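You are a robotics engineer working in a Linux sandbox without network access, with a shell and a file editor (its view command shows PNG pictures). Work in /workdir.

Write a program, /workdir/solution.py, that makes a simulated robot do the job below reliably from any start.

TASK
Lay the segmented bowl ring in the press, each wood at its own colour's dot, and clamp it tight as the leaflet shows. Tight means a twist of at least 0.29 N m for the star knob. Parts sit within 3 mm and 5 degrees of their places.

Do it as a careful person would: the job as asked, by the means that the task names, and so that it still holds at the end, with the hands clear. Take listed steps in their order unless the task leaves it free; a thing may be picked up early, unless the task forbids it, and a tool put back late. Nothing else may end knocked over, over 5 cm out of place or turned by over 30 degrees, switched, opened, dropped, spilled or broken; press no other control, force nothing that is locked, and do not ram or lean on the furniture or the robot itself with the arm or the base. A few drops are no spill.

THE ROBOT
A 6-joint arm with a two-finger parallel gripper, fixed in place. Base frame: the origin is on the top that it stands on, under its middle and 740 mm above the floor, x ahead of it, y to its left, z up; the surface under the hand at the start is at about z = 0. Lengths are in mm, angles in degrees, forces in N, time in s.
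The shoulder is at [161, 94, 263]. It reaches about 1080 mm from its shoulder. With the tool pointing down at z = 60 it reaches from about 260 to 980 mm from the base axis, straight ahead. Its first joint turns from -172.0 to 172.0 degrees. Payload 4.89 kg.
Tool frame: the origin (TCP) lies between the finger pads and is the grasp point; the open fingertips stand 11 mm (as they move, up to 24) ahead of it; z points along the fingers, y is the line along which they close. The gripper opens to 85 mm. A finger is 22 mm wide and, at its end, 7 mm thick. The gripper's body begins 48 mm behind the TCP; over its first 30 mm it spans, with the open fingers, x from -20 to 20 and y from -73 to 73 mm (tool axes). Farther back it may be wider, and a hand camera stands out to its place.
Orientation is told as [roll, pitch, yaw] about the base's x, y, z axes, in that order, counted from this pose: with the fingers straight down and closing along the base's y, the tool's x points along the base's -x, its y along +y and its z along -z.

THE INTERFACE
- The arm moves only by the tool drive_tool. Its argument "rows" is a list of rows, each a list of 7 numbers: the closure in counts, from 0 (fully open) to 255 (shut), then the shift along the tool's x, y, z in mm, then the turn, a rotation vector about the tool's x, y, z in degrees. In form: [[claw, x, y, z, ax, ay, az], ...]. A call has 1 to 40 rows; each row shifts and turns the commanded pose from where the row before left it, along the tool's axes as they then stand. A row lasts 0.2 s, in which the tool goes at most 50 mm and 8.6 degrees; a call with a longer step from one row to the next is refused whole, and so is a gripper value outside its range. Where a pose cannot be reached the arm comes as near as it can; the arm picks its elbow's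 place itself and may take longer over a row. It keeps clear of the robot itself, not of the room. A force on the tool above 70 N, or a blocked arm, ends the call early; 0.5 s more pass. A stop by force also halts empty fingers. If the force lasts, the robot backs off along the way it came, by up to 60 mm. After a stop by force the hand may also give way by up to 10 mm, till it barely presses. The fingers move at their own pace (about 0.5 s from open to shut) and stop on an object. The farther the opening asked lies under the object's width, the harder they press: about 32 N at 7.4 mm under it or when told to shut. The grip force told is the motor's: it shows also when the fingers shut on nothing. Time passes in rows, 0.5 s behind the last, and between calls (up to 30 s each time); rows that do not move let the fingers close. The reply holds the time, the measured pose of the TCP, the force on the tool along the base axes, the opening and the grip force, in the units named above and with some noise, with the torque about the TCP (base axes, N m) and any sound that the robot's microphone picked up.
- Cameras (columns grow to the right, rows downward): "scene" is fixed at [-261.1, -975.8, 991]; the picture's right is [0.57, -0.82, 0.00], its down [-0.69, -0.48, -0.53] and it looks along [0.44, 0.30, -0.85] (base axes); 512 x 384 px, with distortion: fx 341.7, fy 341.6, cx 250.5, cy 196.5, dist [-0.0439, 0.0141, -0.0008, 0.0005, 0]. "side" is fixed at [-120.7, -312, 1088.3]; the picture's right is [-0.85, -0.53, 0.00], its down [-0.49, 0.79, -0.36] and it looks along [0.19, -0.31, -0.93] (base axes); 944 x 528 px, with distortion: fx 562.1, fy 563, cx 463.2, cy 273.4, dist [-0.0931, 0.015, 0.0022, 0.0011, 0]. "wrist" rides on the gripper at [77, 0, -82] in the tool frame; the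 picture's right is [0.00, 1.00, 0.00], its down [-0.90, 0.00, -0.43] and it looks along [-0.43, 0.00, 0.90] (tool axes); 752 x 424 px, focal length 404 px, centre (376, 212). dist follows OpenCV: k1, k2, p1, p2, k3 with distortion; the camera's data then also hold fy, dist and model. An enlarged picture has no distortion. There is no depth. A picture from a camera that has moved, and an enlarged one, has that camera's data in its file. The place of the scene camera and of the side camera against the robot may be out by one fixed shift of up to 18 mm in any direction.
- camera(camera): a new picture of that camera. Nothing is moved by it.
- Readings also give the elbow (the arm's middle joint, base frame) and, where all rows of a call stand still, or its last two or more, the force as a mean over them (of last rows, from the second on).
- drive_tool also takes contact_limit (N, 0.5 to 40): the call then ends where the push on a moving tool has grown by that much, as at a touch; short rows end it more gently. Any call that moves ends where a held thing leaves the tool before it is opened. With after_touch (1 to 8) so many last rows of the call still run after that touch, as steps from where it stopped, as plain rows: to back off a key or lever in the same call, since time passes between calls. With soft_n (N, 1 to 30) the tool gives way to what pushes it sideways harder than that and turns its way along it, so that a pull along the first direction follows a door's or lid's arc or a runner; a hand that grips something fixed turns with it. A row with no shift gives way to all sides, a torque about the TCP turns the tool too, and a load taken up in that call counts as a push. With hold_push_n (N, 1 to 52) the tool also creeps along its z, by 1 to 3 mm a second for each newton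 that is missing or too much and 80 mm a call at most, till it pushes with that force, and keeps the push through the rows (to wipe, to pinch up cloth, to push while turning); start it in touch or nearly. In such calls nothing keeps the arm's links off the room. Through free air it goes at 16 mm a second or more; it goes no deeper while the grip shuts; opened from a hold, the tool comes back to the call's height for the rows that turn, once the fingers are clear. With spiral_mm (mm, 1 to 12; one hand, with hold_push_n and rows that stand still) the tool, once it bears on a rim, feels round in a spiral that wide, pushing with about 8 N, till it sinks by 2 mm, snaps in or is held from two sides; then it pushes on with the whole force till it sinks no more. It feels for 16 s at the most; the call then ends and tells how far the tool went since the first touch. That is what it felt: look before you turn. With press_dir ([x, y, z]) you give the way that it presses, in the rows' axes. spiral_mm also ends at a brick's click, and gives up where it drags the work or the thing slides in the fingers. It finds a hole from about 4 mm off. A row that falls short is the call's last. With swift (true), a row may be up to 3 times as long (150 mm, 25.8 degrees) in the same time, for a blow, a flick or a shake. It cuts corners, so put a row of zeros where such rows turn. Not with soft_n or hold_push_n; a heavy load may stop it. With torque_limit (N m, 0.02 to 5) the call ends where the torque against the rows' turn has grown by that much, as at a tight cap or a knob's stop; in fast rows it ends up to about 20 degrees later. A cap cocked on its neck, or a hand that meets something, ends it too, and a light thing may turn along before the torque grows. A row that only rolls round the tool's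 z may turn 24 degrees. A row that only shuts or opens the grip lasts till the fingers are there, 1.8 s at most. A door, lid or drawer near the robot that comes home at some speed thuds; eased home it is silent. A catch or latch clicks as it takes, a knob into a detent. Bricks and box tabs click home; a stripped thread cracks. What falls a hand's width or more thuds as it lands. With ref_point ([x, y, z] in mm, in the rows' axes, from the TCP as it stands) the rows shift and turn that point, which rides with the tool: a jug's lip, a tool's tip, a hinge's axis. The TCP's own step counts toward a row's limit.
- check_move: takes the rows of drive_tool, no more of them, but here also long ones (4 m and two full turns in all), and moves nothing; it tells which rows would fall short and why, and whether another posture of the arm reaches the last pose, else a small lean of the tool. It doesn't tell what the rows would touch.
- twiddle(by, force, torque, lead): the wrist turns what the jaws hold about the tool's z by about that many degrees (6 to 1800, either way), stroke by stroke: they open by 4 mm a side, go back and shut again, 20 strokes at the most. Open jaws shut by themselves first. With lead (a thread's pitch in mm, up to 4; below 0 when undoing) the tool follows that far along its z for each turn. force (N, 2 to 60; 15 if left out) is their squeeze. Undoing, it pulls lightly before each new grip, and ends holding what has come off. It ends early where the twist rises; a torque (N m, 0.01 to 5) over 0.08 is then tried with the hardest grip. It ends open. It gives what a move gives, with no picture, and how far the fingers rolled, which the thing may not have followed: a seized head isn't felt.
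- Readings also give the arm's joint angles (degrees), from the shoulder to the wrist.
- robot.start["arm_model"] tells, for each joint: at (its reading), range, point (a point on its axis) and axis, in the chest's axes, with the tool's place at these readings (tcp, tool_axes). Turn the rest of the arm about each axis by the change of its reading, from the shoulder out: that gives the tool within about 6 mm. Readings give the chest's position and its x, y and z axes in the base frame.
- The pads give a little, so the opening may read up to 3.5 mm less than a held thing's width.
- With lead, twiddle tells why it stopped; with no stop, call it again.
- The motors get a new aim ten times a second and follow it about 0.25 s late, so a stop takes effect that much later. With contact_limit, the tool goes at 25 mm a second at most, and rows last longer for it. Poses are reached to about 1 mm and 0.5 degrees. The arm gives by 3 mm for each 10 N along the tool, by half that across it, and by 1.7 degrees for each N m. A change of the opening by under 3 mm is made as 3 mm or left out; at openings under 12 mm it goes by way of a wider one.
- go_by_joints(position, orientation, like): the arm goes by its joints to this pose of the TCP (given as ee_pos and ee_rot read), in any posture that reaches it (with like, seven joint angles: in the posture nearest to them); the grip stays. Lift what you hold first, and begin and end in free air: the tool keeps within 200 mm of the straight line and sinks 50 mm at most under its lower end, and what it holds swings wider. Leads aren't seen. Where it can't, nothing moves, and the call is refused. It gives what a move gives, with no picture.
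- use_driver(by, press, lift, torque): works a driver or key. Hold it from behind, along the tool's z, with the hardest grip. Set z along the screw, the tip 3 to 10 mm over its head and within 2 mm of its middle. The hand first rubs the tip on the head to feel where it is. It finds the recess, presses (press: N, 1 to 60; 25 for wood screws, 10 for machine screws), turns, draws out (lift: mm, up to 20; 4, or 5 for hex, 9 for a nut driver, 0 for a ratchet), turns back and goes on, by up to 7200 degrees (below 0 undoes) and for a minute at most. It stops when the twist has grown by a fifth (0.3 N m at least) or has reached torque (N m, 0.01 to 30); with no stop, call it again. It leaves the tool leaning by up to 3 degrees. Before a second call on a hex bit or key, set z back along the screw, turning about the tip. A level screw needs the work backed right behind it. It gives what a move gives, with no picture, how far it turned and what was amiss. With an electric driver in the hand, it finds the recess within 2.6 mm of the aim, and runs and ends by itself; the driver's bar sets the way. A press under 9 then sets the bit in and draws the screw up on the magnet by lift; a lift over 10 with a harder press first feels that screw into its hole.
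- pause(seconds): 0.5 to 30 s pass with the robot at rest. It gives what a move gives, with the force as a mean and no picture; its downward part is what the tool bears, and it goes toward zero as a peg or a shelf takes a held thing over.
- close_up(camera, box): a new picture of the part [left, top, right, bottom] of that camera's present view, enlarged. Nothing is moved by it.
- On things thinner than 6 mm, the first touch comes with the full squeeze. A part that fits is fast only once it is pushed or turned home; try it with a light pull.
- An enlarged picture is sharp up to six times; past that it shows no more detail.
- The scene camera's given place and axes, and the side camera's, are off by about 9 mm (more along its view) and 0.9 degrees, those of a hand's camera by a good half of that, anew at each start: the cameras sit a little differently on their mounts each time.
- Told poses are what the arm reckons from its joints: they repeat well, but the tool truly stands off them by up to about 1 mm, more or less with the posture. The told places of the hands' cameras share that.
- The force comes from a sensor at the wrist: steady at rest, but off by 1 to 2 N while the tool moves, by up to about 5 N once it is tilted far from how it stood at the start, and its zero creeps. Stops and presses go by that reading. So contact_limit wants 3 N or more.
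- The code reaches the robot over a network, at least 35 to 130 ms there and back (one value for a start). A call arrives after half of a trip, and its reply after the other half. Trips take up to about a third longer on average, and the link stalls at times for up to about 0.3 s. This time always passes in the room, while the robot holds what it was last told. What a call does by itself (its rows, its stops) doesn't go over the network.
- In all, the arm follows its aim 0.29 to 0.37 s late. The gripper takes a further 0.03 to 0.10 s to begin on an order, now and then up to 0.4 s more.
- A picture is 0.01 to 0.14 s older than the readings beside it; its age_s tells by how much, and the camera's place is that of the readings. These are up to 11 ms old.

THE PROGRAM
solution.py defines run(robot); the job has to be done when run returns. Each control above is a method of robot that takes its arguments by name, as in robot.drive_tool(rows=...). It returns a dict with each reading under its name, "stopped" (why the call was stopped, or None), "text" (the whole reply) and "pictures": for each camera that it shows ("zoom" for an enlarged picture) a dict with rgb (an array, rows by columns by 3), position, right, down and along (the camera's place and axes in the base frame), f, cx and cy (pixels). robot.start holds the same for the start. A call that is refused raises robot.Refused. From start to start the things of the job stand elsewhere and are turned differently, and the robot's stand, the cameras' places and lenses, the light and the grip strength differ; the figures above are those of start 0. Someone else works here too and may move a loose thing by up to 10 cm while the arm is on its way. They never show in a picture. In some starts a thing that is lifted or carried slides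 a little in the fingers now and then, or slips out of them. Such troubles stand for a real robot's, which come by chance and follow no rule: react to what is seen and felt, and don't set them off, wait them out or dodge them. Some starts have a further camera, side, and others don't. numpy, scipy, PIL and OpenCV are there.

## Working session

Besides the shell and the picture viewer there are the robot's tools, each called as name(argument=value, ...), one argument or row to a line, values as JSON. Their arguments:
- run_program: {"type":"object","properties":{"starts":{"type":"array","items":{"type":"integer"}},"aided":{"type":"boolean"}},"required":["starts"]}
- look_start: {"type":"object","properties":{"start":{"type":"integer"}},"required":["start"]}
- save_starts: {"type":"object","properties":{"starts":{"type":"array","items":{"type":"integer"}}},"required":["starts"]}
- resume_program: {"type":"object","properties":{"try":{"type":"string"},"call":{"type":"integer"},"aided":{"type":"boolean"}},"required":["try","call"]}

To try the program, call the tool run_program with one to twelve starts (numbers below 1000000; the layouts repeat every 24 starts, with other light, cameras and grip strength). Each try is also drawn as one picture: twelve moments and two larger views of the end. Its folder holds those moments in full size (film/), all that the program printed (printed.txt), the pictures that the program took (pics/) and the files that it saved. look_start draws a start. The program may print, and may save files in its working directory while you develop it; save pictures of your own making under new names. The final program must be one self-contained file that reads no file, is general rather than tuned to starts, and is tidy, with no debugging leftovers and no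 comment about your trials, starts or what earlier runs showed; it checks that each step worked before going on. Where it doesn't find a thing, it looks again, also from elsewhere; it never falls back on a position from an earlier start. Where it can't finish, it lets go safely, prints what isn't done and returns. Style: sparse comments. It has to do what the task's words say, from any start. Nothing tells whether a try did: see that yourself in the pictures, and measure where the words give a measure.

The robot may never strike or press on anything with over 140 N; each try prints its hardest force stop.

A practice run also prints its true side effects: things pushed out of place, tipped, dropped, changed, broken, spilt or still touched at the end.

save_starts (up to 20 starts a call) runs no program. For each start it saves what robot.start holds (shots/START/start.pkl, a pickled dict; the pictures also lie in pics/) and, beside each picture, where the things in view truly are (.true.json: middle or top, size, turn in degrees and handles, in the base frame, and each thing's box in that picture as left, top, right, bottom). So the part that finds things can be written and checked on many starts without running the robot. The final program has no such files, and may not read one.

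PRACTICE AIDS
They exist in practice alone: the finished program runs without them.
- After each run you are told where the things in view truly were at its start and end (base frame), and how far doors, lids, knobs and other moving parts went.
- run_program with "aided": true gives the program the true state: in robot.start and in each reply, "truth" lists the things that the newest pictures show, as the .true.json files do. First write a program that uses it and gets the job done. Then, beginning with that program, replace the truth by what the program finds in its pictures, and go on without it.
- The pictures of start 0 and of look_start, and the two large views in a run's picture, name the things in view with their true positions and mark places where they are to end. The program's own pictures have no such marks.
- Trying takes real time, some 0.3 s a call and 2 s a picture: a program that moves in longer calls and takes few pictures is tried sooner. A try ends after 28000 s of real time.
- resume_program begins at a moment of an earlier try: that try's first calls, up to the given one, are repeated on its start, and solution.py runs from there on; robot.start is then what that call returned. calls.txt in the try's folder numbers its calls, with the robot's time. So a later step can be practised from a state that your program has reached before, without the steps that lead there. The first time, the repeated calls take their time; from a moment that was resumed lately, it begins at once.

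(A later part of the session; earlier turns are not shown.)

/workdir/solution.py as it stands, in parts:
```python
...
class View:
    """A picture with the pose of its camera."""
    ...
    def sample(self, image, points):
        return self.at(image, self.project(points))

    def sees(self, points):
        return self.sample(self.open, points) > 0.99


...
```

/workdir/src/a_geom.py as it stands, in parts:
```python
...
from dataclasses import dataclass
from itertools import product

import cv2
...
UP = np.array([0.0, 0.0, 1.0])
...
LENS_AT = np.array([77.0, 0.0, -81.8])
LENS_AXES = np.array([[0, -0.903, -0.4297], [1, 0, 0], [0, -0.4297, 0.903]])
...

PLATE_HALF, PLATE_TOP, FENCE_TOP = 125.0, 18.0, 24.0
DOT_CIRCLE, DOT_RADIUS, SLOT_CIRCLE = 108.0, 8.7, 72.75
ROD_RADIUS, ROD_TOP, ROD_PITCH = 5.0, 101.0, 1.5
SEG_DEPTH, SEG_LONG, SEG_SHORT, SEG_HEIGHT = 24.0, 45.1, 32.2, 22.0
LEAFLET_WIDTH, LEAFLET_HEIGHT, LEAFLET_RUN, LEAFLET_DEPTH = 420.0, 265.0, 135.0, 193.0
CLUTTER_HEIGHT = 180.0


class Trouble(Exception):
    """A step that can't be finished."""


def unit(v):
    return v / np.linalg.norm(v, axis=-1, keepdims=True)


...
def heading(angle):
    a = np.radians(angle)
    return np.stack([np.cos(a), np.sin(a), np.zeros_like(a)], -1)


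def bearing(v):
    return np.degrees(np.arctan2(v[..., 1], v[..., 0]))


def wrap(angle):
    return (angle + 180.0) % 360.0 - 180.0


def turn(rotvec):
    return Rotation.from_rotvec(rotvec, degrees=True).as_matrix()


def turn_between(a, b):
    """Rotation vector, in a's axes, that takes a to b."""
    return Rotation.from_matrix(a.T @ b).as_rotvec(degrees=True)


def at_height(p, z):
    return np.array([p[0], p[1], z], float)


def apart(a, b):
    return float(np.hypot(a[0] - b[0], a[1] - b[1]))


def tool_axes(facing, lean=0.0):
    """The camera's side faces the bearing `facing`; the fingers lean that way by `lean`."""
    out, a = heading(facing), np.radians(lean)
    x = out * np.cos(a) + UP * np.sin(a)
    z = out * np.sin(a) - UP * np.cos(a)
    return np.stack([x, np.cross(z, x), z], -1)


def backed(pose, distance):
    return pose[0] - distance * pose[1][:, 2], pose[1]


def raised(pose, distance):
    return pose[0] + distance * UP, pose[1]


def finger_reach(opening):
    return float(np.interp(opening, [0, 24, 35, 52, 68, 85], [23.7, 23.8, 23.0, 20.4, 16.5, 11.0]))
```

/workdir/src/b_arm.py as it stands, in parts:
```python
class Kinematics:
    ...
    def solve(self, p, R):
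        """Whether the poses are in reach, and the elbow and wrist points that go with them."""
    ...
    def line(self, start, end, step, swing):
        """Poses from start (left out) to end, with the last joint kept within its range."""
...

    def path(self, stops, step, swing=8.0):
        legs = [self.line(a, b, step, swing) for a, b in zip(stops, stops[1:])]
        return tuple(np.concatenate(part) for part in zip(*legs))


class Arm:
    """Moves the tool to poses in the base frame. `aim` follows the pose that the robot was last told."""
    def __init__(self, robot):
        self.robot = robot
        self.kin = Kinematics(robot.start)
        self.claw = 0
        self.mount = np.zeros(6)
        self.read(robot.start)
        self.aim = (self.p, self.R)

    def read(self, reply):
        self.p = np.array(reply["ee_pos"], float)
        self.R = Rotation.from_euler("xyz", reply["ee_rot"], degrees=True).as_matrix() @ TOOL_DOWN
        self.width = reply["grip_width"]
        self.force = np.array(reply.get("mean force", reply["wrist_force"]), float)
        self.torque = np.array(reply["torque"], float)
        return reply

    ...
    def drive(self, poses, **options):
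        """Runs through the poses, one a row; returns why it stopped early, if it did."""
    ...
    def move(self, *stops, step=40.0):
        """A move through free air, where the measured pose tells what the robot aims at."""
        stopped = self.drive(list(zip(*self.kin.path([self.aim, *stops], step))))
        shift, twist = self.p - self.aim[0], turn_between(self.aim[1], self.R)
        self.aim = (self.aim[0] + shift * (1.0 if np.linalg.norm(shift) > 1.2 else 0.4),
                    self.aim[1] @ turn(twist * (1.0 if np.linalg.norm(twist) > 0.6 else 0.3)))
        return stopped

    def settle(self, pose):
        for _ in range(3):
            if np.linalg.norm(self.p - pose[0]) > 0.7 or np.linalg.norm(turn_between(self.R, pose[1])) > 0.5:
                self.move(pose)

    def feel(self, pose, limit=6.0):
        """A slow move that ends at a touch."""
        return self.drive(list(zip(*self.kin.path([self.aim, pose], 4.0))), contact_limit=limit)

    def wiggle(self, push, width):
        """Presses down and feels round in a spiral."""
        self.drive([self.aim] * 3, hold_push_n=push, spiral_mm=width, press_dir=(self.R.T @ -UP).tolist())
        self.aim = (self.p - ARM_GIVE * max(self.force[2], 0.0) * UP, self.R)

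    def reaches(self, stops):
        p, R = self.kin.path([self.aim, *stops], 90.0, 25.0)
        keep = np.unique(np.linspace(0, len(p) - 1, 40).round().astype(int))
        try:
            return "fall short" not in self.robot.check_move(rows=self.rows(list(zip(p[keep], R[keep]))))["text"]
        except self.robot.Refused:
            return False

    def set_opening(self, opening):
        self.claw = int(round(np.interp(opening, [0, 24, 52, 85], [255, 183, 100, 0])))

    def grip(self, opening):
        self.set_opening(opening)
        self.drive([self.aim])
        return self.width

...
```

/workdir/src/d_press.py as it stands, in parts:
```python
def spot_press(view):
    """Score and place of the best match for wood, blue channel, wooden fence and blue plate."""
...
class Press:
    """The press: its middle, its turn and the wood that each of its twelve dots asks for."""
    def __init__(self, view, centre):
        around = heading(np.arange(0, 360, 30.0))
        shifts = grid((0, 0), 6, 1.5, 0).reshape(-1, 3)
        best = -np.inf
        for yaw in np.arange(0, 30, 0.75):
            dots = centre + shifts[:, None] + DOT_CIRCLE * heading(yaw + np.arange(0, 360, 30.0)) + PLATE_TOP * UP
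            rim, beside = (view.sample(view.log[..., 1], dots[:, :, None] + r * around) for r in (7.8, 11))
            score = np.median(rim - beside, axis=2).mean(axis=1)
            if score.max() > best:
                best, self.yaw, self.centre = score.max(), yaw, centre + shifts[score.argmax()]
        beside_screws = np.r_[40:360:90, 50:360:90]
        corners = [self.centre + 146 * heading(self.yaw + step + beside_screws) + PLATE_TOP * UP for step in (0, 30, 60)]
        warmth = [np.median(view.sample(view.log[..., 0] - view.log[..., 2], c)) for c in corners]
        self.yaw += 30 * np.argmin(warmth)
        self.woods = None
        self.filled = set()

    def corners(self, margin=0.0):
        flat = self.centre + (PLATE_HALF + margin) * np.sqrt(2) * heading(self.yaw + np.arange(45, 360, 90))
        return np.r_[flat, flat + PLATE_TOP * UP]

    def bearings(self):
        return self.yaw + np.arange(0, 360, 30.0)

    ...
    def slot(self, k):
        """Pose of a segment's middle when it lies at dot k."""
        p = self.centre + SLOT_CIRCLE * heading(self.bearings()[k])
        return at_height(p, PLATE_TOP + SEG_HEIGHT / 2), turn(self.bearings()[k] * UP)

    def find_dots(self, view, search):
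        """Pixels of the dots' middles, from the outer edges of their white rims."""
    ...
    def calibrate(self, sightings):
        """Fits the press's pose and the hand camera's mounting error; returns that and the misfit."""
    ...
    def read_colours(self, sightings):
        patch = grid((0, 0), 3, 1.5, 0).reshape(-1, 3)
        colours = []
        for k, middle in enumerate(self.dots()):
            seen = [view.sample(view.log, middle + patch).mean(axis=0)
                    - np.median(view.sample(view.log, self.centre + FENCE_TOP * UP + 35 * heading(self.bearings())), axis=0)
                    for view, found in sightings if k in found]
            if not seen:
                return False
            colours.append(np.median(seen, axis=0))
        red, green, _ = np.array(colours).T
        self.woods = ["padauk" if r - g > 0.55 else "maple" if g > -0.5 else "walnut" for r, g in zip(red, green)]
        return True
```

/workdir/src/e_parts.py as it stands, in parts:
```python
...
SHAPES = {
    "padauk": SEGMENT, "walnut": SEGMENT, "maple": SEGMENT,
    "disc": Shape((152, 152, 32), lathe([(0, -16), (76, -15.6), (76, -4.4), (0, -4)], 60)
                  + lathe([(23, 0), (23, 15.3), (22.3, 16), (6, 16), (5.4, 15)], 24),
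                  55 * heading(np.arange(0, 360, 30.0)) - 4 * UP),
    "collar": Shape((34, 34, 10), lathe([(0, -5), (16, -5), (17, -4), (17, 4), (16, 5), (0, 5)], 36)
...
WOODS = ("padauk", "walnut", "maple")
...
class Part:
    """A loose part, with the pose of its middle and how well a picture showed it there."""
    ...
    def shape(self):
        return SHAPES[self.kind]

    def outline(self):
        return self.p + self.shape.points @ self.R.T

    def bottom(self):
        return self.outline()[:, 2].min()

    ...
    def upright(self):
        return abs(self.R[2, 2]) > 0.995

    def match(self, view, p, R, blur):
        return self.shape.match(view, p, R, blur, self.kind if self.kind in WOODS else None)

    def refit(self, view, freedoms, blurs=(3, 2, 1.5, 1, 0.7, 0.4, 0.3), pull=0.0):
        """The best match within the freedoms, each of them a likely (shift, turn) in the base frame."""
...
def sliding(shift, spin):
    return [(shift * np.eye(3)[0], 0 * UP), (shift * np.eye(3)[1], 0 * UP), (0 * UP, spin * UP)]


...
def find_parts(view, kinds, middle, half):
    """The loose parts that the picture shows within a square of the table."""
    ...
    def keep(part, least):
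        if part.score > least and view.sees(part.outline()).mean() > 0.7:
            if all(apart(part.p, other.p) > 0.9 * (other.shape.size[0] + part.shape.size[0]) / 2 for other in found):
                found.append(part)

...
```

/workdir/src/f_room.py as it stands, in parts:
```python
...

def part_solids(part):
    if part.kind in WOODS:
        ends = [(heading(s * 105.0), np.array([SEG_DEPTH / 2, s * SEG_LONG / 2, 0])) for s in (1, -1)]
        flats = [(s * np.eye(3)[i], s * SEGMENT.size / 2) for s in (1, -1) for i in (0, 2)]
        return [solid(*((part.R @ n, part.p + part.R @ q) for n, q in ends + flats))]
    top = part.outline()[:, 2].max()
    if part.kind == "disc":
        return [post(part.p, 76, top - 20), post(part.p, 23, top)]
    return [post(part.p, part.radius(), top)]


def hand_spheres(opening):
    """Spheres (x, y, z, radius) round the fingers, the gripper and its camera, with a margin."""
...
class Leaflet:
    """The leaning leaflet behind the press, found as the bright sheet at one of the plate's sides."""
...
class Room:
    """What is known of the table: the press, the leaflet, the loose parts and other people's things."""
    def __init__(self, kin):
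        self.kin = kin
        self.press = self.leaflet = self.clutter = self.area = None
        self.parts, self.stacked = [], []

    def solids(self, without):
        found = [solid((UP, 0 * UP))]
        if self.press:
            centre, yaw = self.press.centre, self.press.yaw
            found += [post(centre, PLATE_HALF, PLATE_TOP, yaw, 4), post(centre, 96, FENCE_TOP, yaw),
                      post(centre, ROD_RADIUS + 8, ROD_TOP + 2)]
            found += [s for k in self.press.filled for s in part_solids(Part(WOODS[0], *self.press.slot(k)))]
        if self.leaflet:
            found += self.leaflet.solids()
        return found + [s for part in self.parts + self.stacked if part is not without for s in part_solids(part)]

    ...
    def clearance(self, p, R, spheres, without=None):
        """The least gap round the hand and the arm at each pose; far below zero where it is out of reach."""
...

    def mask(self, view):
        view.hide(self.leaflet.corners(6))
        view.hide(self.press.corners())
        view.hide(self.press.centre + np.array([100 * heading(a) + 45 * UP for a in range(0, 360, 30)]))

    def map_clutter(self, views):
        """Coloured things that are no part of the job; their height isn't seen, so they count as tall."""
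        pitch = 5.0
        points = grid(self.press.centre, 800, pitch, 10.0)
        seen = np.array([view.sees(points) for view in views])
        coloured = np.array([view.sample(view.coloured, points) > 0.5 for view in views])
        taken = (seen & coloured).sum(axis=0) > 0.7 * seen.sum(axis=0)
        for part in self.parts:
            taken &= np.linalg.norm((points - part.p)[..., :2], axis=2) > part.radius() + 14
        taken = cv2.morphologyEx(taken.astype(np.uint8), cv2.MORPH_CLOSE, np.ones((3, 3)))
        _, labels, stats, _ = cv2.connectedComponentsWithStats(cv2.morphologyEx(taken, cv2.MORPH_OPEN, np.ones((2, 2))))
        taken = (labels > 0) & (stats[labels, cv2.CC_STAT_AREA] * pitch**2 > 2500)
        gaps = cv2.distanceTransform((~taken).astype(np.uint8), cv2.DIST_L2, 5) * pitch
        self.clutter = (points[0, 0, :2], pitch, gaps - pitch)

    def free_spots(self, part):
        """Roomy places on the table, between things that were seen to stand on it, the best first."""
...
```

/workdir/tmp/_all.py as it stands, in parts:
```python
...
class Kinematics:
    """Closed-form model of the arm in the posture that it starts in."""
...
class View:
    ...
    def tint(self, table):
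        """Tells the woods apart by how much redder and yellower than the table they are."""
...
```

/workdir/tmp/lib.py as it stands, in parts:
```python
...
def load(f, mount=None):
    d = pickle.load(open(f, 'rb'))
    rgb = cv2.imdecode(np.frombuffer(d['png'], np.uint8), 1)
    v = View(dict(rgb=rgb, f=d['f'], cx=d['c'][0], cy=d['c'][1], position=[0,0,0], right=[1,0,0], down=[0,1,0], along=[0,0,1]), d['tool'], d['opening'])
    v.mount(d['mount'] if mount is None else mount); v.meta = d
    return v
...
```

```bash
cd /workdir; python - <<'E'
s=open('src/a_geom.py').read()
s=s.replace("from itertools import product\n","from functools import lru_cache\nfrom itertools import islice, product\n")
s=s.replace("PLATE_HALF, PLATE_TOP, FENCE_TOP = 125.0, 18.0, 24.0","PLATE_HALF, PLATE_TOP, FENCE_TOP = 120.0, 18.0, 24.0")
s=s.replace("CLUTTER_HEIGHT = 180.0\n","""CLUTTER_HEIGHT = 180.0
STACK = {"disc": 56.0, "collar": 77.0, "knob": 104.0}  # where their middles come to rest on the rod
KNOB_HOME, TWIST = 94.0, 0.5
HOVER, LIFT, MARGIN = 70.0, 36.0, 10.0
""")
s=s.replace('''    """A step that can't be finished."""
''','''    """A step that can't be finished."""


class Setback(Exception):
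    """A try that failed and can be made again."""
''')
open('src/a_geom.py','w').write(s)

s=open('src/d_press.py').read()
s=s.replace("        self.woods = None\n        self.filled = set()\n","        self.woods = None\n")
s+='''    def table_colour(self, view):
        points = np.concatenate([self.centre + r * heading(np.arange(0, 360, 3.0)) for r in (185, 200, 215)])
        colours = view.sample(view.log, points[view.sees(points)])
        return np.median(colours - colours[:, 1:2], axis=0) + np.median(colours[:, 1])

'''
s=s.replace("        return True\n\n    def table_colour","        return True\n\n    def table_colour")
open('src/d_press.py','w').write(s)

s=open('src/b_arm.py').read()
s=s.replace("        self.claw = 0\n","        self.claw, self.opening = 0, 85.0\n")
s=s.replace('''        stopped = self.drive(list(zip(*self.kin.path([self.aim, *stops], step))))
        shift''','''        legs = [list(zip(*self.kin.line(a, b, step, 8.0))) for a, b in zip([self.aim, *stops], stops)]
        stopped = self.drive([pose for leg in legs for pose in leg + leg[-1:]])
        shift''')
s=s.replace('''    def set_opening(self, opening):
''','''    def roll_by(self, angle, **options):
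        p, R = self.aim
        steps = np.linspace(0, angle, int(abs(angle) / 20) + 2)[1:]
        return self.drive([(p, R @ turn([0, 0, a])) for a in steps], **options)

    def set_opening(self, opening):
        self.opening = opening
''')
open('src/b_arm.py','w').write(s)

s=open('src/f_room.py').read()
s=s.replace("def part_solids(part):","@lru_cache(200)\ndef part_solids(part):")
s=s.replace("        self.parts, self.stacked = [], []\n","        self.parts, self.placed = [], {}\n")
s=s.replace("            found += [s for k in self.press.filled for s in part_solids(Part(WOODS[0], *self.press.slot(k)))]\n","")
s=s.replace("for part in self.parts + self.stacked if","for part in [*self.parts, *self.placed.values()] if")
s=s.replace('''    def mask(self, view):''','''    def routes(self, start, goal, spheres, laden):
        """Free routes as lists of stops, the shortest first; a load stays low and off the press where it can."""
        ends = np.array([start[0], goal[0]])
        gaps = self.clearance(ends, np.array([start[1], goal[1]]), spheres)
        if gaps[1] < 0:
            return
        centre = self.press.centre if self.press else ends.mean(axis=0)
        vias = [ends.mean(axis=0), *(centre + r * heading(a) for r in (125, 240) for a in range(0, 360, 45))]
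        heights = [ends[:, 2].min() + 16, *(ends[:, 2].max() + np.array([0, 30, 70, 140, 240]))]
        options = [([], 0)]
        for via, z, lift, square, turning in product(vias, heights, (0, 1), (0, 1), range(3)):
            points = [at_height(ends[0], z)] if lift and z > ends[0, 2] + 1 else []
            points.append(at_height(via, z))
            if square and abs(z - ends[1, 2]) > 1:
                points.append(at_height(ends[1], z) if z > ends[1, 2] else at_height(via, ends[1, 2]))
            if len(points) == 1 + lift + square:
                options.append((points, turning))

        def cost(option):
            points = np.array([ends[0], *option[0], ends[1]])
            lengths, middles = np.linalg.norm(np.diff(points, axis=0), axis=1), (points[1:] + points[:-1]) / 2
            over = np.linalg.norm((middles - centre)[:, :2], axis=1) < 130
            return lengths @ (1 + laden * (middles[:, 2] / 100 + over)) + 15 * len(points) + 150 * bool(option[1])

        for points, turning in sorted(options, key=cost):
            stops = self.kin.stops(start, points, goal, (1.0, 8.0, 0.12)[turning])
            p, R = self.kin.path([start, *stops], 14.0)
            least = np.minimum((gaps - 1 + 0.25 * np.linalg.norm(p[:, None] - ends, axis=2)).min(axis=1), MARGIN)
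            if all((self.clearance(p[part], R[part], spheres) >= np.maximum(least[part], -25)).all()
                   for part in (slice(None, None, 5), slice(None))):
                yield stops

    def mask(self, view):''')
open('src/f_room.py','w').write(s)

s=open('src/b_arm.py').read()
s=s.replace('''    def path(self, stops''','''    def stops(self, start, points, goal, delay):
        """Poses at the points between start and goal; the tool turns as it goes, the later the greater the delay."""
        p = np.array([start[0], *points, goal[0]])
        gone = np.cumsum(np.linalg.norm(np.diff(p[:, :2], axis=0), axis=1) + 1e-3)
        t = (gone / gone[-1]) ** delay
        z = unit(start[1][:, 2] + t[:, None] * (goal[1][:, 2] - start[1][:, 2]))
        return list(zip(p[1:], self.axes(p[1:], z, (1 - t) * self.roll(*start) + t * self.roll(*goal))))

    def path(self, stops''')
open('src/b_arm.py','w').write(s)
E
tail -12 src/d_press.py
cat > src/g_hold.py <<'E'
@dataclass(eq=False)
class Hold:
    """A part with the pose of the tool that grips it. Only a direct hold can set it into the press."""

    part: Part
    pose: tuple
    width: float
    opening: float
    direct: bool
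    cost: float

    def tool_for(self, p, R):
        change = R @ self.part.R.T
        return p + change @ (self.pose[0] - self.part.p), change @ self.pose[1]

    def part_at(self, p, R):
        change = R @ self.pose[1].T
        return Part(self.part.kind, p + change @ (self.part.p - self.pose[0]), change @ self.part.R)

    def spheres(self):
        points = (self.part.outline()[::3] - self.pose[0]) @ self.pose[1]
        return np.r_[hand_spheres(self.width), np.c_[points, np.zeros(len(points))]]


def pinches(kind):
    """Closing axis, middle and width in the part's frame, and whether the press has room for the fingers."""
    if kind in WOODS:
        ends = [(heading(105.0 * s), np.array([6.4, -1.5 * s, 0]), 43.6, False) for s in (1, -1)]
        return [(heading(0.0), 0 * UP, SEG_DEPTH, True), *ends]
    if kind == "knob":
        return [(heading(a), 0 * UP, 46.0 if a % 60 else 50.0, a % 60 > 0) for a in range(0, 180, 30)]
    return [(heading(a), 0 * UP, {"disc": 46.0, "collar": 34.0}[kind], True) for a in range(0, 180, 15)]


def ways_to_hold(part):
    tips = {"disc": (15,), "collar": (2.5,), "knob": (6, 10)}.get(part.kind, (8, 11, 5))
    floor = part.bottom()
    for (axis, middle, width, fits), side in product(pinches(part.kind), (1, -1)):
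        y, middle = side * part.R @ axis, part.p + part.R @ middle
        if abs(y[2]) > 0.3:
            continue
        down = unit(y * y[2] - UP)
        ahead = np.cross(y, down)
        for lean, (rank, tip), gap in product((0, 12, -12, 22, -22, 32, 42, 52), enumerate(tips), (8, 4)):
            cos, sin = np.cos(np.radians(lean)), np.sin(np.radians(lean))
            x, z = ahead * cos - down * sin, down * cos + ahead * sin
            p = at_height(middle, floor + tip + 11 * abs(sin)) + 9 * sin * ahead - finger_reach(width) * z
            direct = fits and lean == 0 and part.upright() and not (part.kind in WOODS and tip < 8)
            yield Hold(part, (p, np.stack([x, y, z], -1)), width, width + 2 * gap, direct,
                       1.5 * abs(lean) + 25 * rank + 50 * (gap < 8) + 40 * (not fits))


class Planner:
    """Chooses how to take a part and where to put it."""

    def __init__(self, room):
        self.room, self.kin = room, room.kin
        self.failed = []

    def goals(self, kind):
        """The places that wait for a part of this kind, each with its name and pose."""
        press = self.room.press
        if kind in WOODS:
            return [(k, press.slot(k)) for k in range(12) if press.woods[k] == kind and k not in self.room.placed]
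        poses = [(press.centre + STACK[kind] * UP, turn(a * UP)) for a in range(0, 360, 30)]
        return [] if kind in self.room.placed else [(kind, pose) for pose in poses]

    def best_goal(self, hold, goals):
        """The cost of the nearest goal that the wrist can reach with this hold, and that goal."""
        p, R = map(np.array, zip(*(hold.tool_for(*pose) for _, pose in goals)))
        roll = self.kin.roll(p, R)
        cost = 0.1 * np.abs(roll - self.kin.roll(*hold.pose)) + 0.05 * np.linalg.norm(p - hold.pose[0], axis=1)
        cost[~self.kin.solve(p, R)[0] | (np.abs(roll) > self.kin.roll_limit - 4)] = np.inf
        return cost.min(), goals[cost.argmin()]

    def is_clear(self, hold, pose):
        """Whether the hand has room to come, to grip at this pose and to lift."""
        poses = [backed(pose, d) for d in (0, 7, 15, 25, 45, HOVER)] + [raised(pose, LIFT)]
        p, R = map(np.array, zip(*poses))
        return (self.room.clearance(p, R, hand_spheres(hold.opening), hold.part).min() > 0
                and self.room.clearance(p[:1], R[:1], hand_spheres(hold.width), hold.part).min() > 0)

    def holds(self, kind, now):
        """The free holds on parts of this kind, the best first."""
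        holds = [hold for part in self.room.parts if part.kind == kind for hold in ways_to_hold(part)]
        if not holds:
            return
        p, R = map(np.array, zip(*(hold.pose for hold in holds)))
        cost = 0.1 * np.abs(self.kin.roll(p, R) - self.kin.roll(*now))
        cost += 0.3 * np.minimum(np.linalg.norm(p - HOVER * R[..., 2] - now[0], axis=1), 60)
        for at, axes in self.failed:
            cost += 120 * ((np.linalg.norm(p - at, axis=1) < 25) & ((R * axes).sum(axis=(1, 2)) > 2.85))
        goals, usable = self.goals(kind), np.flatnonzero(self.kin.solve(p, R)[0])
        for k in usable:
            hold = holds[k]
            onward = self.best_goal(hold, goals)[0] if hold.direct else np.inf
            hold.direct = onward < np.inf
            cost[k] += hold.cost + min(onward, 220) + 600 * max(0.58 - hold.part.score, 0)
        yield from (holds[k] for k in usable[np.argsort(cost[usable])] if self.is_clear(holds[k], holds[k].pose))

    def rests(self, hold, now):
        """Poses of the tool that set the held part down where it can be taken straight from above."""
        part = hold.part
        for spot in self.room.free_spots(part):
            spot = at_height(spot, part.p[2] - part.bottom())
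            poses = [hold.tool_for(spot, turn(a * UP) @ part.R) for a in range(0, 360, 30)]
            poses.sort(key=lambda pose: abs(self.kin.roll(*pose) - self.kin.roll(*now)))
            yield from islice((pose for pose in poses if self.is_clear(hold, pose)), 2)


E
cat > src/h_job.py <<'E'
class Job:
    def __init__(self, robot):
        self.robot = robot
        self.arm = Arm(robot)
        self.room = Room(self.arm.kin)
        self.plan = Planner(self.room)
        self.hold = self.table = self.axis = self.lost = None
        self.tight = False

    def checked(self, stopped):
        """Passes on why a move ended early, unless the held part has gone."""
        if self.hold and self.arm.width < self.hold.width - 7:
            self.hold, self.lost = None, at_height(self.arm.p, 0)
            raise Setback("the part slipped out")
        return stopped

    def move(self, *stops):
        if self.checked(self.arm.move(*stops)):
            raise Setback("the way was blocked")

    def travel(self, goal, *beyond):
        """Goes to a pose by a free route, if there is one and the poses beyond it are in reach too."""
        spheres = self.hold.spheres() if self.hold else hand_spheres(self.arm.opening)
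        for stops in islice(self.room.routes(self.arm.aim, goal, spheres, bool(self.hold)), 3):
            if self.arm.reaches([*stops, *beyond]):
                self.move(*stops)
                return True
        return False

    def look(self):
        view = self.arm.look()
        if self.table is not None:
            view.tint(self.table)
        return view

    def look_at(self, target, distance, facing=180.0, lean=25.0):
        """A picture of the target. The camera's side faces `facing`, counted from the way out from the base."""
        self.arm.set_opening(85)
        facing += bearing(target - self.arm.kin.root)
        for more, aside in sorted(product((0, 12, 24, -25), (0, 15, -20, 40, -45, 90, -90, 180)),
                                  key=lambda option: abs(option[0]) + abs(option[1]) / 2):
            R = tool_axes(facing + aside, lean + more)
            if self.travel((target - R @ (LENS_AT + distance * LENS_AXES[:, 2]), R)):
                return self.look()
        return None

    def find_press(self):
        pictures = self.robot.start["pictures"]
        guesses = sorted((spot_press(View(pictures[name])) for name in pictures if name != "wrist"), key=lambda g: -g[0])
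        sweep = [at_height(self.arm.kin.root, 0) + 560 * heading(a) for a in (-60, -15, 30, 75, -100)]
        self.move((at_height(self.arm.p, 400), self.arm.R))
        for guess in [place for _, place in guesses] + sweep:
            view = self.look_at(guess, 480, -125)
            score, centre = spot_press(view) if view else (0, None)
            if score > 0.15 and apart(centre, guess) > 100:
                view = self.look_at(centre, 480, -125) or view
                score, centre = spot_press(view)
            if score > 0.15 and self.measure_press(Press(view, centre)):
                self.table = self.room.press.table_colour(view)
                return
        raise Trouble("the press can't be found")

    def measure_press(self, press):
        self.room.press, sightings = press, []
        for distance, facing, lean in ((310, -45, 0), (300, -135, 0), (290, 135, 25), (225, 45, 0), (260, 90, 0), (330, -90, 12)):
            view = self.look_at(press.centre + PLATE_TOP * UP, distance, facing, lean)
            dots = press.find_dots(view, 20) if view else {}
            if len(dots) >= 5:
                sightings.append((view, dots))
                self.arm.mount, misfit = press.calibrate(sightings)
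                if len(sightings) >= 4 and misfit < 1.0 and press.read_colours(sightings):
                    return True
        self.room.press, self.arm.mount = None, np.zeros(6)
        return False

    def overviews(self):
        for along, facing in ((-380, 0), (-130, 0), (120, 180), (330, 180)):
            yield self.room.press.centre + along * self.axis, 500, facing

    def survey(self):
        room, press = self.room, self.room.press
        self.axis = max(heading(press.bearings()[::3]), key=lambda way: way @ (self.arm.kin.root - press.centre))
        views = [(self.look_at(*where), where[0]) for where in self.overviews()]
        views = [(view, target) for view, target in views if view]
        room.leaflet = Leaflet([view for view, _ in views], press)
        if room.leaflet.score < 0.3:
            raise Trouble("the leaflet, which the hand has to keep clear of, can't be made out")
        for view, target in views:
            room.notice(view, target, 450)
            room.mask(view)
        room.map_clutter([view for view, _ in views])
        known = np.concatenate([press.corners(), room.leaflet.corners(0)[:2], *(part.outline() for part in room.parts)])
        room.area = cv2.convexHull(known[:, :2].astype(np.float32))

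    def search(self, kind):
        """Looks where the part was last, then over the whole table, then from nearer by."""
        room = self.room
        near = [(room.press.centre + along * self.axis + ahead * room.leaflet.R[:, 0], 340, facing) for facing in (30, 210)
                for ahead in (-30, -260, 180) for along in range(-480, 400, 210)]
        last = [(self.lost, 330, facing) for facing in (30, 210) if self.lost is not None]
        for target, distance, facing in [*last, *self.overviews(), *near]:
            view = self.look_at(target, distance, facing)
            if view:
                room.notice(view, target, 0.8 * distance)
            if any(part.kind == kind for part in room.parts):
                return
        raise Trouble(f"no {kind} part can be found")

    def approach(self, kind):
        """Goes over a part and returns a hold on it that rests on a picture from there."""
        fresh = []
        for _ in range(5):
            if not any(part.kind == kind for part in self.room.parts):
                self.search(kind)
            for hold in islice(self.plan.holds(kind, self.arm.aim), 12):
                hover = backed(hold.pose, HOVER)
                self.arm.set_opening(hold.opening)
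                if hold.part in fresh and apart(hover[0], self.arm.p) < 10 and np.sum(hover[1] * self.arm.R) > 2.97:
                    return hold
                if self.travel(hover, hold.pose):
                    break
                self.plan.failed.append(hold.pose)
            else:
                raise Setback(f"no {kind} part can be reached")
            self.lost = at_height(hold.part.p, 0)
            fresh = self.room.notice(self.look(), hold.part.p, 150)
            if not any(part.kind == kind and apart(part.p, hold.part.p) < 20 for part in fresh):
                self.plan.failed.append(hold.pose)
        raise Setback(f"no {kind} part is seen from close by")

    def pick(self, hold):
        arm, part = self.arm, hold.part
        self.move(backed(hold.pose, 32))
        arm.settle(backed(hold.pose, 32))
        arm.feel(hold.pose)
        if np.linalg.norm(arm.p - hold.pose[0]) < 3.5 and -4 < arm.grip(0) - hold.width < 4.5:
            y = arm.R[:, 1]
            centred = Part(part.kind, part.p + y * (y @ (arm.p - hold.pose[0])), arm.R @ hold.pose[1].T @ part.R)
            seen = centred.refit(self.look(), [(1.5 * np.cross(y, UP), 0 * UP)], (2, 1, 0.7, 0.4, 0.3), pull=0.02)
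            if seen.score > 0.3:
                self.room.parts.remove(part)
                self.hold = Hold(seen, (arm.p, arm.R), arm.width, hold.opening, hold.direct, hold.cost)
                self.move(raised(arm.aim, LIFT))
                return
        self.plan.failed.append(hold.pose)
        arm.grip(hold.opening)
        self.move(backed(arm.aim, HOVER))
        raise Setback("the part wasn't gripped")

    def check_hold(self):
        """Looks whether the part has slid between the pads."""
        view, (x, y, z) = self.look(), self.arm.R.T
        part = self.hold.part_at(self.arm.p, self.arm.R)
        kept = part.refit(view, [(0.3 * x, 0 * y), (0.3 * z, 0 * y)], (0.7, 0.4, 0.3), pull=0.02)
        slid = part.refit(view, [(3 * x, 0 * y), (4 * z, 0 * y), (0 * y, 5 * y)], pull=0.01)
        if slid.score > kept.score + 0.07:
            self.hold.part, self.hold.pose = slid, (self.arm.p, self.arm.R)

    def release(self, gap, *retreat):
        width, self.hold = self.hold.width, None
        self.arm.grip(width + 2 * gap)
        self.move(*retreat)

    def set_down(self):
        """Puts the held part on a free spot of the table."""
        arm, hold = self.arm, self.hold
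        for pose in islice(self.plan.rests(hold, arm.aim), 8):
            if self.travel(raised(pose, LIFT + 10), pose):
                self.checked(arm.feel(raised(pose, -6), 4.0))
                if arm.p[2] - pose[0][2] < 9:
                    part = hold.part_at(at_height(arm.p, pose[0][2]), arm.R)
                    part.score = 0.7
                    self.room.parts.append(part)
                    self.release((hold.opening - hold.width) / 2, backed(arm.aim, HOVER))
                    return
                self.move(raised(pose, LIFT + 10))
        raise Trouble(f"there is no free spot for the {hold.part.kind} part")

    def seat(self, goal):
        """Lowers the held part and feels it in; returns whether it went all the way down."""
        arm, height = self.arm, goal[0][2]
        for _ in range(3):
            self.checked(arm.feel((at_height(arm.aim[0], height - 3), arm.aim[1])))
            if arm.p[2] > height + 1.3:
                before = arm.p[2]
                self.checked(arm.wiggle(12, 3))
                if arm.p[2] > max(before - 1, height + 1.3):
                    return False
            if arm.p[2] <= height + 1.3:
                return True
        return False

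    def insert(self):
        kind = self.hold.part.kind
        name, pose = self.plan.best_goal(self.hold, self.plan.goals(kind))[1]
        depth = SEG_HEIGHT if kind in WOODS else ROD_TOP - Part(kind, pose[0], pose[1]).p[2] + SHAPES[kind].size[2] / 2
        if not self.travel(raised(self.hold.tool_for(*pose), depth + 13)):
            raise Setback("there is no way to the press")
        for _ in range(2):
            self.check_hold()
            goal = self.hold.tool_for(*pose)
            self.move(raised(goal, depth + 4))
            self.arm.settle(raised(goal, depth + 4))
            if self.seat(goal):
                self.room.placed[name] = Part(kind, *pose)
                self.release(4 if kind in WOODS else 6, raised(self.arm.aim, 0 if kind == "knob" else depth + 38))
                return
            self.move(raised(self.arm.aim, goal[0][2] + depth + 13 - self.arm.aim[0][2]))
        raise Setback("the part doesn't go in")

    def tighten(self):
        """Runs the knob down stroke by stroke, and ends in small steps until the twist is there."""
        arm, kin = self.arm, self.arm.kin
        start, turned = at_height(self.room.press.centre, arm.p[2]), 0.0
        for _ in range(14):
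            sunk = min(turned / 360 * ROD_PITCH, STACK["knob"] - KNOB_HOME)
            arm.set_opening(62)
            self.move((start - sunk * UP, kin.axes(start, -UP, kin.roll(*arm.aim))))
            arm.roll_by(-60 * ((kin.roll(*arm.aim) + 160) // 60))
            arm.grip(53)
            rest, first = arm.torque[2], kin.roll(*arm.aim)
            if arm.grip(0) < 40:
                raise Trouble("the knob isn't on the rod")
            arm.drive([raised(arm.aim, -0.8)])
            arm.roll_by(160 - first, torque_limit=0.12)
            while 0.12 < arm.torque[2] - rest < TWIST and kin.roll(*arm.aim) < 160:
                arm.roll_by(3 if arm.torque[2] - rest > 0.2 else 8)
            turned += kin.roll(*arm.aim) - first
            self.tight = arm.torque[2] - rest >= TWIST
            arm.grip(62)
            if self.tight:
                return
        raise Trouble("the knob doesn't get tight")

    def work(self):
        self.find_press()
        self.survey()
        setbacks = 0
        while kind := next((kind for kind in SHAPES if self.plan.goals(kind)), None):
            try:
                if self.hold:
                    self.set_down()
                self.pick(self.approach(kind))
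                if self.hold.direct:
                    self.insert()
                    setbacks = 0
            except Setback as why:
                print(f"{kind}: {why}")
            setbacks += 1
            if setbacks > 12:
                raise Trouble(f"the {kind} part can't be put in")
        self.tighten()

    def withdraw(self):
        if self.hold:
            self.set_down()
        self.move(raised(self.arm.aim, 90))


def run(robot):
    job = Job(robot)
    try:
        job.work()
    except (Trouble, Setback) as why:
        print(f"Not finished: {why}.")
    job.withdraw()
E
python - <<'E'
s=open('/workdir/src/f_room.py').read()
s=s.replace('''    def map_clutter(self''','''    def notice(self, view, middle, half):
        """Brings the loose parts up to date within a square of the table; returns those that this picture fixed."""
        kinds = [kind for kind in SHAPES if kind not in self.placed]
        unmasked = view.open.copy()
        self.mask(view)
        seen, unseen = find_parts(view, kinds, middle, half), []
        view.open = unmasked
        for old in self.parts:
            if np.abs(old.p - middle)[:2].max() > half or view.sees(old.outline()).mean() < 0.8:
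                unseen.append(old)
                continue
            twins = [part for part in seen if part.kind == old.kind and apart(part.p, old.p) < 8]
            again = twins[0] if twins else old.refit(view, sliding(2, 4 * (old.kind not in ("disc", "collar"))))
            if again.scale < 0.8 * old.scale and again.score > 0.25:
                unseen.append(old)
            elif again.score > 0.42 and not twins:
                seen.append(again)
        self.parts = []
        for part in sorted(seen + unseen, key=lambda part: -part.score - 0.1 * part.scale):
            if not any(part.overlaps(other) for other in self.parts):
                self.parts.append(part)
        return seen

    def map_clutter(self''')
open('/workdir/src/f_room.py','w').write(s)
s=open('/workdir/src/e_parts.py').read()
s=s.replace('''    def match(self, view, p, R, blur):
        return self.shape''','''    def overlaps(self, other):
        return apart(self.p, other.p) < 0.45 * (self.shape.size[0] + other.shape.size[0])

    def match(self, view, p, R, blur):
        return self.shape''')
s=s.replace("if all(apart(part.p, other.p) > 0.9 * (other.shape.size[0] + part.shape.size[0]) / 2 for other in found):","if not any(part.overlaps(other) for other in found):")
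open('/workdir/src/e_parts.py','w').write(s)
E
cat > src/dev_rec.py <<'E'


import pickle as _pk, time as _tm, inspect as _in, traceback as _tb
np.set_printoptions(precision=1, suppress=True, linewidth=200)
_S = dict(n=0, calls=0, t=0.0, truth={}, reply=None, job=None, cpu=_tm.process_time())
_log = open('log.txt', 'w')
def _say(*a):
    print(f"[{_S['calls']} {_S['t']:.0f}s]", *a, file=_log, flush=True)
_KIND = {'map': 'maple', 'wal': 'walnut', 'pad': 'padauk', 'pre': 'disc', 'ste': 'collar', 'sta': 'knob'}
def _true(part):
    ts = [t for t in _S.get('now') or [] if _KIND.get(t['name'][:3]) == part.kind and 'leaflet' not in t['name']]
    if not ts: return ''
    t = min(ts, key=lambda t: np.linalg.norm(np.array(t['centre']) - part.p))
    return f"true-est {np.array(t['centre']) - part.p} yaw {wrap(t['yaw'] - bearing(part.R[:, 0])):.0f} tilt {t['tilt']}"
def _fmt(x):
    if isinstance(x, Part): return f"{x.kind}{x.p} y{bearing(x.R[:, 0]):.0f} s{x.score:.2f}{'' if x.upright() else ' TILT%.0f' % np.degrees(np.arccos(abs(x.R[2, 2])))}"
    if isinstance(x, Hold): return f"Hold({_fmt(x.part)} tcp{x.pose[0]} lean{np.degrees(np.arccos(min(1, -x.pose[1][2, 2]))):.0f} w{x.width:.0f}/{x.opening:.0f} direct={x.direct})"
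    if isinstance(x, tuple) and len(x) == 2 and isinstance(x[0], np.ndarray): return str(x[0])
    if isinstance(x, list): return '[' + '; '.join(_fmt(y) for y in x) + ']'
    if isinstance(x, View): return 'view'
    return str(x)
def _wrap(cls, name, after=None):
    f = getattr(cls, name)
    def g(self, *a, **k):
        try: r = f(self, *a, **k)
        except (Setback, Trouble) as e:
            _say(name, 'raised', repr(e)); raise
        _say(name, *(map(_fmt, a) if name not in ('notice',) else ()), '->', _fmt(r), after(self, r) if after else '')
        return r
    setattr(cls, name, g)
_look = Arm.look
def _rec_look(self):
    view = _look(self)
    _S['n'] += 1
    tag = '_'.join(f.function for f in _in.stack()[1:6] if f.function not in ('g', 'look'))
    job = _S['job']
    _pk.dump(dict(png=cv2.imencode('.png', view.rgb.astype(np.uint8))[1].tobytes(), f=view.focal[0], c=view.centre, tool=view.tool, opening=view.opening,
                  mount=self.mount, tag=tag, truth=_S.get('now'), time=_S['t'], call=_S['calls'], table=job.table,
                  held=job.hold and vars(job.hold.part_at(self.p, self.R))), open(f"v_{_S['n']:03d}.pkl", 'wb'))
    _say('look', _S['n'], tag)
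    return view
Arm.look = _rec_look
_refit = Part.refit
def _rec_refit(self, *a, **k):
    r = _refit(self, *a, **k)
    who = _in.currentframe().f_back.f_code.co_name
    if who in ('pick', 'check_hold'):
        R = _S['job'].arm.R
        _say('   fit', who, f"{r.score:.2f}", 'shift', (r.p - self.p) @ R, 'turn', turn_between(self.R, r.R) @ self.R.T @ R, _true(r))
    return r
Part.refit = _rec_refit
for _n in ('set_down', 'insert', 'search', 'tighten', 'find_press'): _wrap(Job, _n)
_wrap(Job, 'approach', lambda s, r: _true(r.part))
_wrap(Job, 'pick', lambda s, r: f"width {s.arm.width}")
_wrap(Job, 'seat', lambda s, r: f"at {s.arm.p}")
_wrap(Job, 'measure_press', lambda s, r: s.room.press and f"{s.room.press.centre} {s.room.press.yaw:.2f} {np.round(s.arm.mount, 2).tolist()} {s.room.press.woods}")
_wrap(Job, 'survey', lambda s, r: f"leaflet {s.room.leaflet.score:.2f} {s.room.leaflet.p} n={len(s.room.parts)} {_fmt(s.room.parts)}")
_wrap(Room, 'notice')
_wrap(Arm, 'wiggle', lambda s, r: f"at {s.p} {_S['reply']['text'][:200]!r}")
_wrap(Arm, 'feel', lambda s, r: f"at {s.p} F{s.force}")
class _Spy:
    def __init__(self, robot):
        self._r = robot; self.start = robot.start; self.Refused = robot.Refused
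    def __getattr__(self, name):
        def call(**k):
            _S['calls'] += 1
            try: r = getattr(self._r, name)(**k)
            except self.Refused as e:
                _say(name, 'REFUSED', e); raise
            _S['t'] = r.get('time_s', _S['t']); _S['reply'] = r
            if name == 'camera': _S['now'] = r.get('truth')
            if name == 'check_move' and 'fall short' in r['text']: _say('check_move', r['text'][:260].replace('\n', ' '))
            if name == 'drive_tool':
                if r['stopped'] and 'contact_limit' not in k: _say('STOP', r['stopped'][:200], r['ee_pos'], r['grip_width'])
                if r.get('sound') or r.get('sounds'): _say('SOUND', r.get('sound') or r.get('sounds'))
                if _in.stack()[2].function == 'roll_by' and k['rows'][0][0] == 255: _say('  turn', r['ee_pos'], 'F', r['wrist_force'], 'T', r['torque'], r['grip_width'], round(sum(x[6] for x in k['rows'])))
            return r
        return call
_init = Job.__init__
def _rec_init(self, robot):
    _init(self, robot); _S['job'] = self
Job.__init__ = _rec_init
_run = run
def run(robot):
    try: _run(_Spy(robot))
    except Exception:
        _say(_tb.format_exc()); print(_tb.format_exc()[-600:])
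    job = _S['job']
    _pk.dump(dict(press=job.room.press and vars(job.room.press), leaflet=job.room.leaflet and vars(job.room.leaflet), clutter=job.room.clutter, area=job.room.area,
                  model=robot.start.get('arm_model'), chest=robot.start['chest position']), open('known.pkl', 'wb'))
    print(f"end: tight={job.tight} placed={len(job.room.placed)} t={_S['t']:.0f}s calls={_S['calls']} pics={_S['n']} cpu={_tm.process_time() - _S['cpu']:.0f}")
E
cat > build.sh <<'E'
#!/bin/sh
cd /workdir
if [ "$1" = final ]; then cat src/[a-z]_*.py > solution.py; else cat src/[a-z]_*.py src/dev_rec.py > solution.py; fi
python -m py_compile solution.py && wc -l solution.py
E
chmod +x build.sh; ./build.sh; cat src/[a-z]_*.py | grep -n -B3 -E '^(class|def|@)' | head -0; for f in src/[a-h]_*.py; do tail -c 30 $f | xxd | tail -1; done
```

```text
                return False
            colours.append(np.median(seen, axis=0))
        red, green, _ = np.array(colours).T
        self.woods = ["padauk" if r - g > 0.55 else "maple" if g > -0.5 else "walnut" for r, g in zip(red, green)]
        return True


    def table_colour(self, view):
        points = np.concatenate([self.centre + r * heading(np.arange(0, 360, 3.0)) for r in (185, 200, 215)])
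        colours = view.sample(view.log, points[view.sees(points)])
        return np.median(colours - colours[:, 1:2], axis=0) + np.median(colours[:, 1])

1384 solution.pybash: xxd: command not found
bash: xxd: command not found
bash: xxd: command not found
bash: xxd: command not found
bash: xxd: command not found
bash: xxd: command not found
bash: xxd: command not found
bash: xxd: command not found
```

```bash
cd /workdir; python - <<'E'
s=open('src/d_press.py').read()
s=s.replace("        return True\n\n\n    def table_colour","        return True\n\n    def table_colour")
s=s.rstrip('\n')+'\n\n\n'
open('src/d_press.py','w').write(s)
s=open('src/h_job.py').read()
s=s.replace("ROD_TOP - Part(kind, pose[0], pose[1]).p[2] + SHAPES[kind].size[2] / 2","ROD_TOP - Part(kind, *pose).bottom()")
open('src/h_job.py','w').write(s)
E
cd tmp; cat > t20.py <<'E'
from lib import *
KIND={'map':'maple','wal':'walnut','pad':'padauk','pre':'disc','ste':'collar','sta':'knob'}
L=pickle.load(open('layouts.pkl','rb'))
def world(s, jitter=None):
    st=pickle.load(open(f'/workdir/shots/{s}/start.pkl','rb')); kin=Kinematics(st); c,things=L[s]
    yaw=45. if s in (9,14,20) else 0.
    press=Press.__new__(Press); press.centre=c; press.yaw=yaw; press.woods=['padauk','maple','walnut','maple']*3
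    room=Room(kin); room.press=press
    lf=Leaflet.__new__(Leaflet); lf.R=turn(yaw*UP); lf.p=c+170*lf.R[:,0]
    for t in things:
        if 'press leaflet' in t['name']:
            lf.R=turn((t['yaw']+90)*UP); lf.p=at_height(t['centre'],0)-96.5*lf.R[:,0]
    room.leaflet=lf
    for t in things:
        k=KIND.get(t['name'][:3])
        if k and 'leaflet' not in t['name']: room.parts.append(Part(k,np.array(t['centre']),turn(t['yaw']*UP),0.7,2))
    known=np.concatenate([press.corners(), lf.corners(0)[:2], *(p.outline() for p in room.parts)])
    room.area=cv2.convexHull(known[:,:2].astype(np.float32))
    return room
def dry(room):
    plan=Planner(room); kin=room.kin; p=room.press.centre+300*UP; now=(p,kin.axes(p,-UP,np.array(0.))); out=[]
    def go(goal,sph,laden):
        nonlocal now
        t=time.time(); r=next(room.routes(now,goal,sph,laden),None); t=time.time()-t
        if r is None: out.append('NOROUTE'); 
        elif t>1.5: out.append(f'({t:.0f}s)')
        if r is not None and laden and hold.part.kind in WOODS and max(s[0][2] for s in r)>125: out.append('^')
        now=goal
    for n in range(40):
        kind=next((k for k in SHAPES if plan.goals(k)),None)
        if not kind: break
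        if not any(p.kind==kind for p in room.parts): room.placed[plan.goals(kind)[0][0]]=Part(kind,*plan.goals(kind)[0][1]); out.append('-'); continue
        t=time.time(); hold=next(plan.holds(kind,now),None); t=time.time()-t
        if hold is None: out.append('NOHOLD '+kind+str([p.p for p in room.parts if p.kind==kind])); room.parts.remove(next(p for p in room.parts if p.kind==kind)); continue
        if t>1.5: out.append(f'[{t:.0f}s]')
        go(backed(hold.pose,HOVER),hand_spheres(hold.opening),False); now=raised(hold.pose,LIFT); room.parts.remove(hold.part)
        if hold.direct:
            name,pose=plan.best_goal(hold,plan.goals(kind))[1]
            depth=SEG_HEIGHT if kind in WOODS else ROD_TOP-Part(kind,*pose).bottom()
            go(raised(hold.tool_for(*pose),depth+13),hold.spheres(),True); room.placed[name]=Part(kind,*pose); now=raised(now,25); out.append(kind[0]+("'" if hold.opening-hold.width<10 else ''))
        else:
            pose=next(plan.rests(hold,now),None)
            if pose is None: out.append('NOREST'); continue
            go(raised(pose,LIFT+10),hold.spheres(),True); part=hold.part_at(*pose); part.score=.7; room.parts.append(part); now=backed(pose,HOVER)
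            out.append(f"{kind[0].upper()}{np.degrees(np.arccos(min(1,-hold.pose[1][2,2]))):.0f}/{hold.width:.0f}")
    return out
if __name__=='__main__':
  for s in map(int,sys.argv[1:]):
    t=time.time(); print(s,' '.join(dry(world(s))),f'{time.time()-t:.0f}s',flush=True)
E
(python t20.py $(seq 0 11) > o1.txt 2>&1 &) ; timeout 560 python t20.py $(seq 12 23); cat o1.txt
```

```text
12 p p p w w w m m m m m m d c k 3s
13 p p p w w w m m m m m NOHOLD maple[array([ 544., -830.,   11.])] - d C12/34 c K22/46 k 3s
14 p p p w W32/24 w W12/44 w m m m m M12/24 ^ m NOHOLD maple[array([ 929., -278.,   11.])] - D12/46 D12/46 D12/46 D12/46 D12/46 D12/46 D12/46 D12/46 D12/46 D12/46 D12/46 D12/46 D12/46 D12/46 D12/46 D12/46 D12/46 D12/46 D12/46 D12/46 D12/46 D12/46 D12/46 NOROUTE D12/46 6s
15 p p P22/24 p w w W12/44 w m m m m m M32/44 m d c k 3s
16 p P22/24 p NOHOLD padauk[array([ 392., -762.,   11.])] - w W22/24 w W22/24 w m m m m M12/24 m NOHOLD maple[array([ 460., -853.,   11.])] - d c k 4s
17 p p p w w w m m m m m m d C12/34 c K32/46 k 3s
18 p p P42/24 p w w W12/24 w m m m m m' NOHOLD maple[array([ 541., -790.,   11.])] - d c k 3s
19 p p p w w W22/24 w m m m m m' M22/24 m d c k 4s
20 p P0/44 p NOHOLD padauk[array([1025., -406.,   11.])] - w w W42/24 w m m m m M12/24 m M12/24 m d c k 3s
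21 p p P12/24 p w W12/24 w W22/24 w m m m m m NOHOLD maple[array([ 334., -983.,   11.])] - d c k 3s
22 p p P12/24 p w w w m m m m m M22/24 m d c K12/46 k 3s
23 p p p w w W22/24 w m m m m m M22/44 m D12/46 d c k 4s
0 p ^ p P22/24 p w w w m m m m m M32/44 m d c K12/46 k 4s
1 p p p w w W12/24 w ^ m m m m m M12/24 m d c K12/46 k 4s
2 p P22/24 p P52/24 p w W22/24 w W22/44 w m m m m m M22/44 m d c k 4s
3 p p P12/24 p w w W0/24 W0/24 W0/24 W0/24 W0/24 W0/24 W0/24 W0/24 W0/24 W0/24 W0/24 W0/24 W0/24 W0/24 W0/24 W0/24 W0/24 W0/24 W0/24 W0/24 W0/24 W0/24 W0/24 NOHOLD walnut[array([ 173., -766.,   11.])] - m m m m NOHOLD maple[array([ 272., -685.,   11.]), array([ 528., -859.,   11.])] NOHOLD maple[array([ 528., -859.,   11.])] - - d 6s
4 p p P32/24 p w w NOHOLD walnut[array([ 290., -993.,   11.])] - m m m m M32/24 m M52/44 ^ m d NOHOLD collar[array([ 456., -585.,    5.])] - k 4s
5 p p P12/24 p w w W12/24 w m m m m m NOHOLD maple[array([ 572., -877.,   11.])] - d c K12/46 k 3s
6 p p p w w W12/24 w m m m m m M22/24 m d C12/34 c k 4s
7 p p p w w W12/24 w m m m m M0/44 m M12/44 m d c K12/46 k 3s
8 p p P12/24 p w w w m m m m m m d c k 4s
9 p p p w w W32/44 w m m m m m M12/44 m d NOHOLD collar[array([642., -15.,   5.])] - k 4s
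10 p p p w w w m m m m m m d C22/34 c k 3s
```

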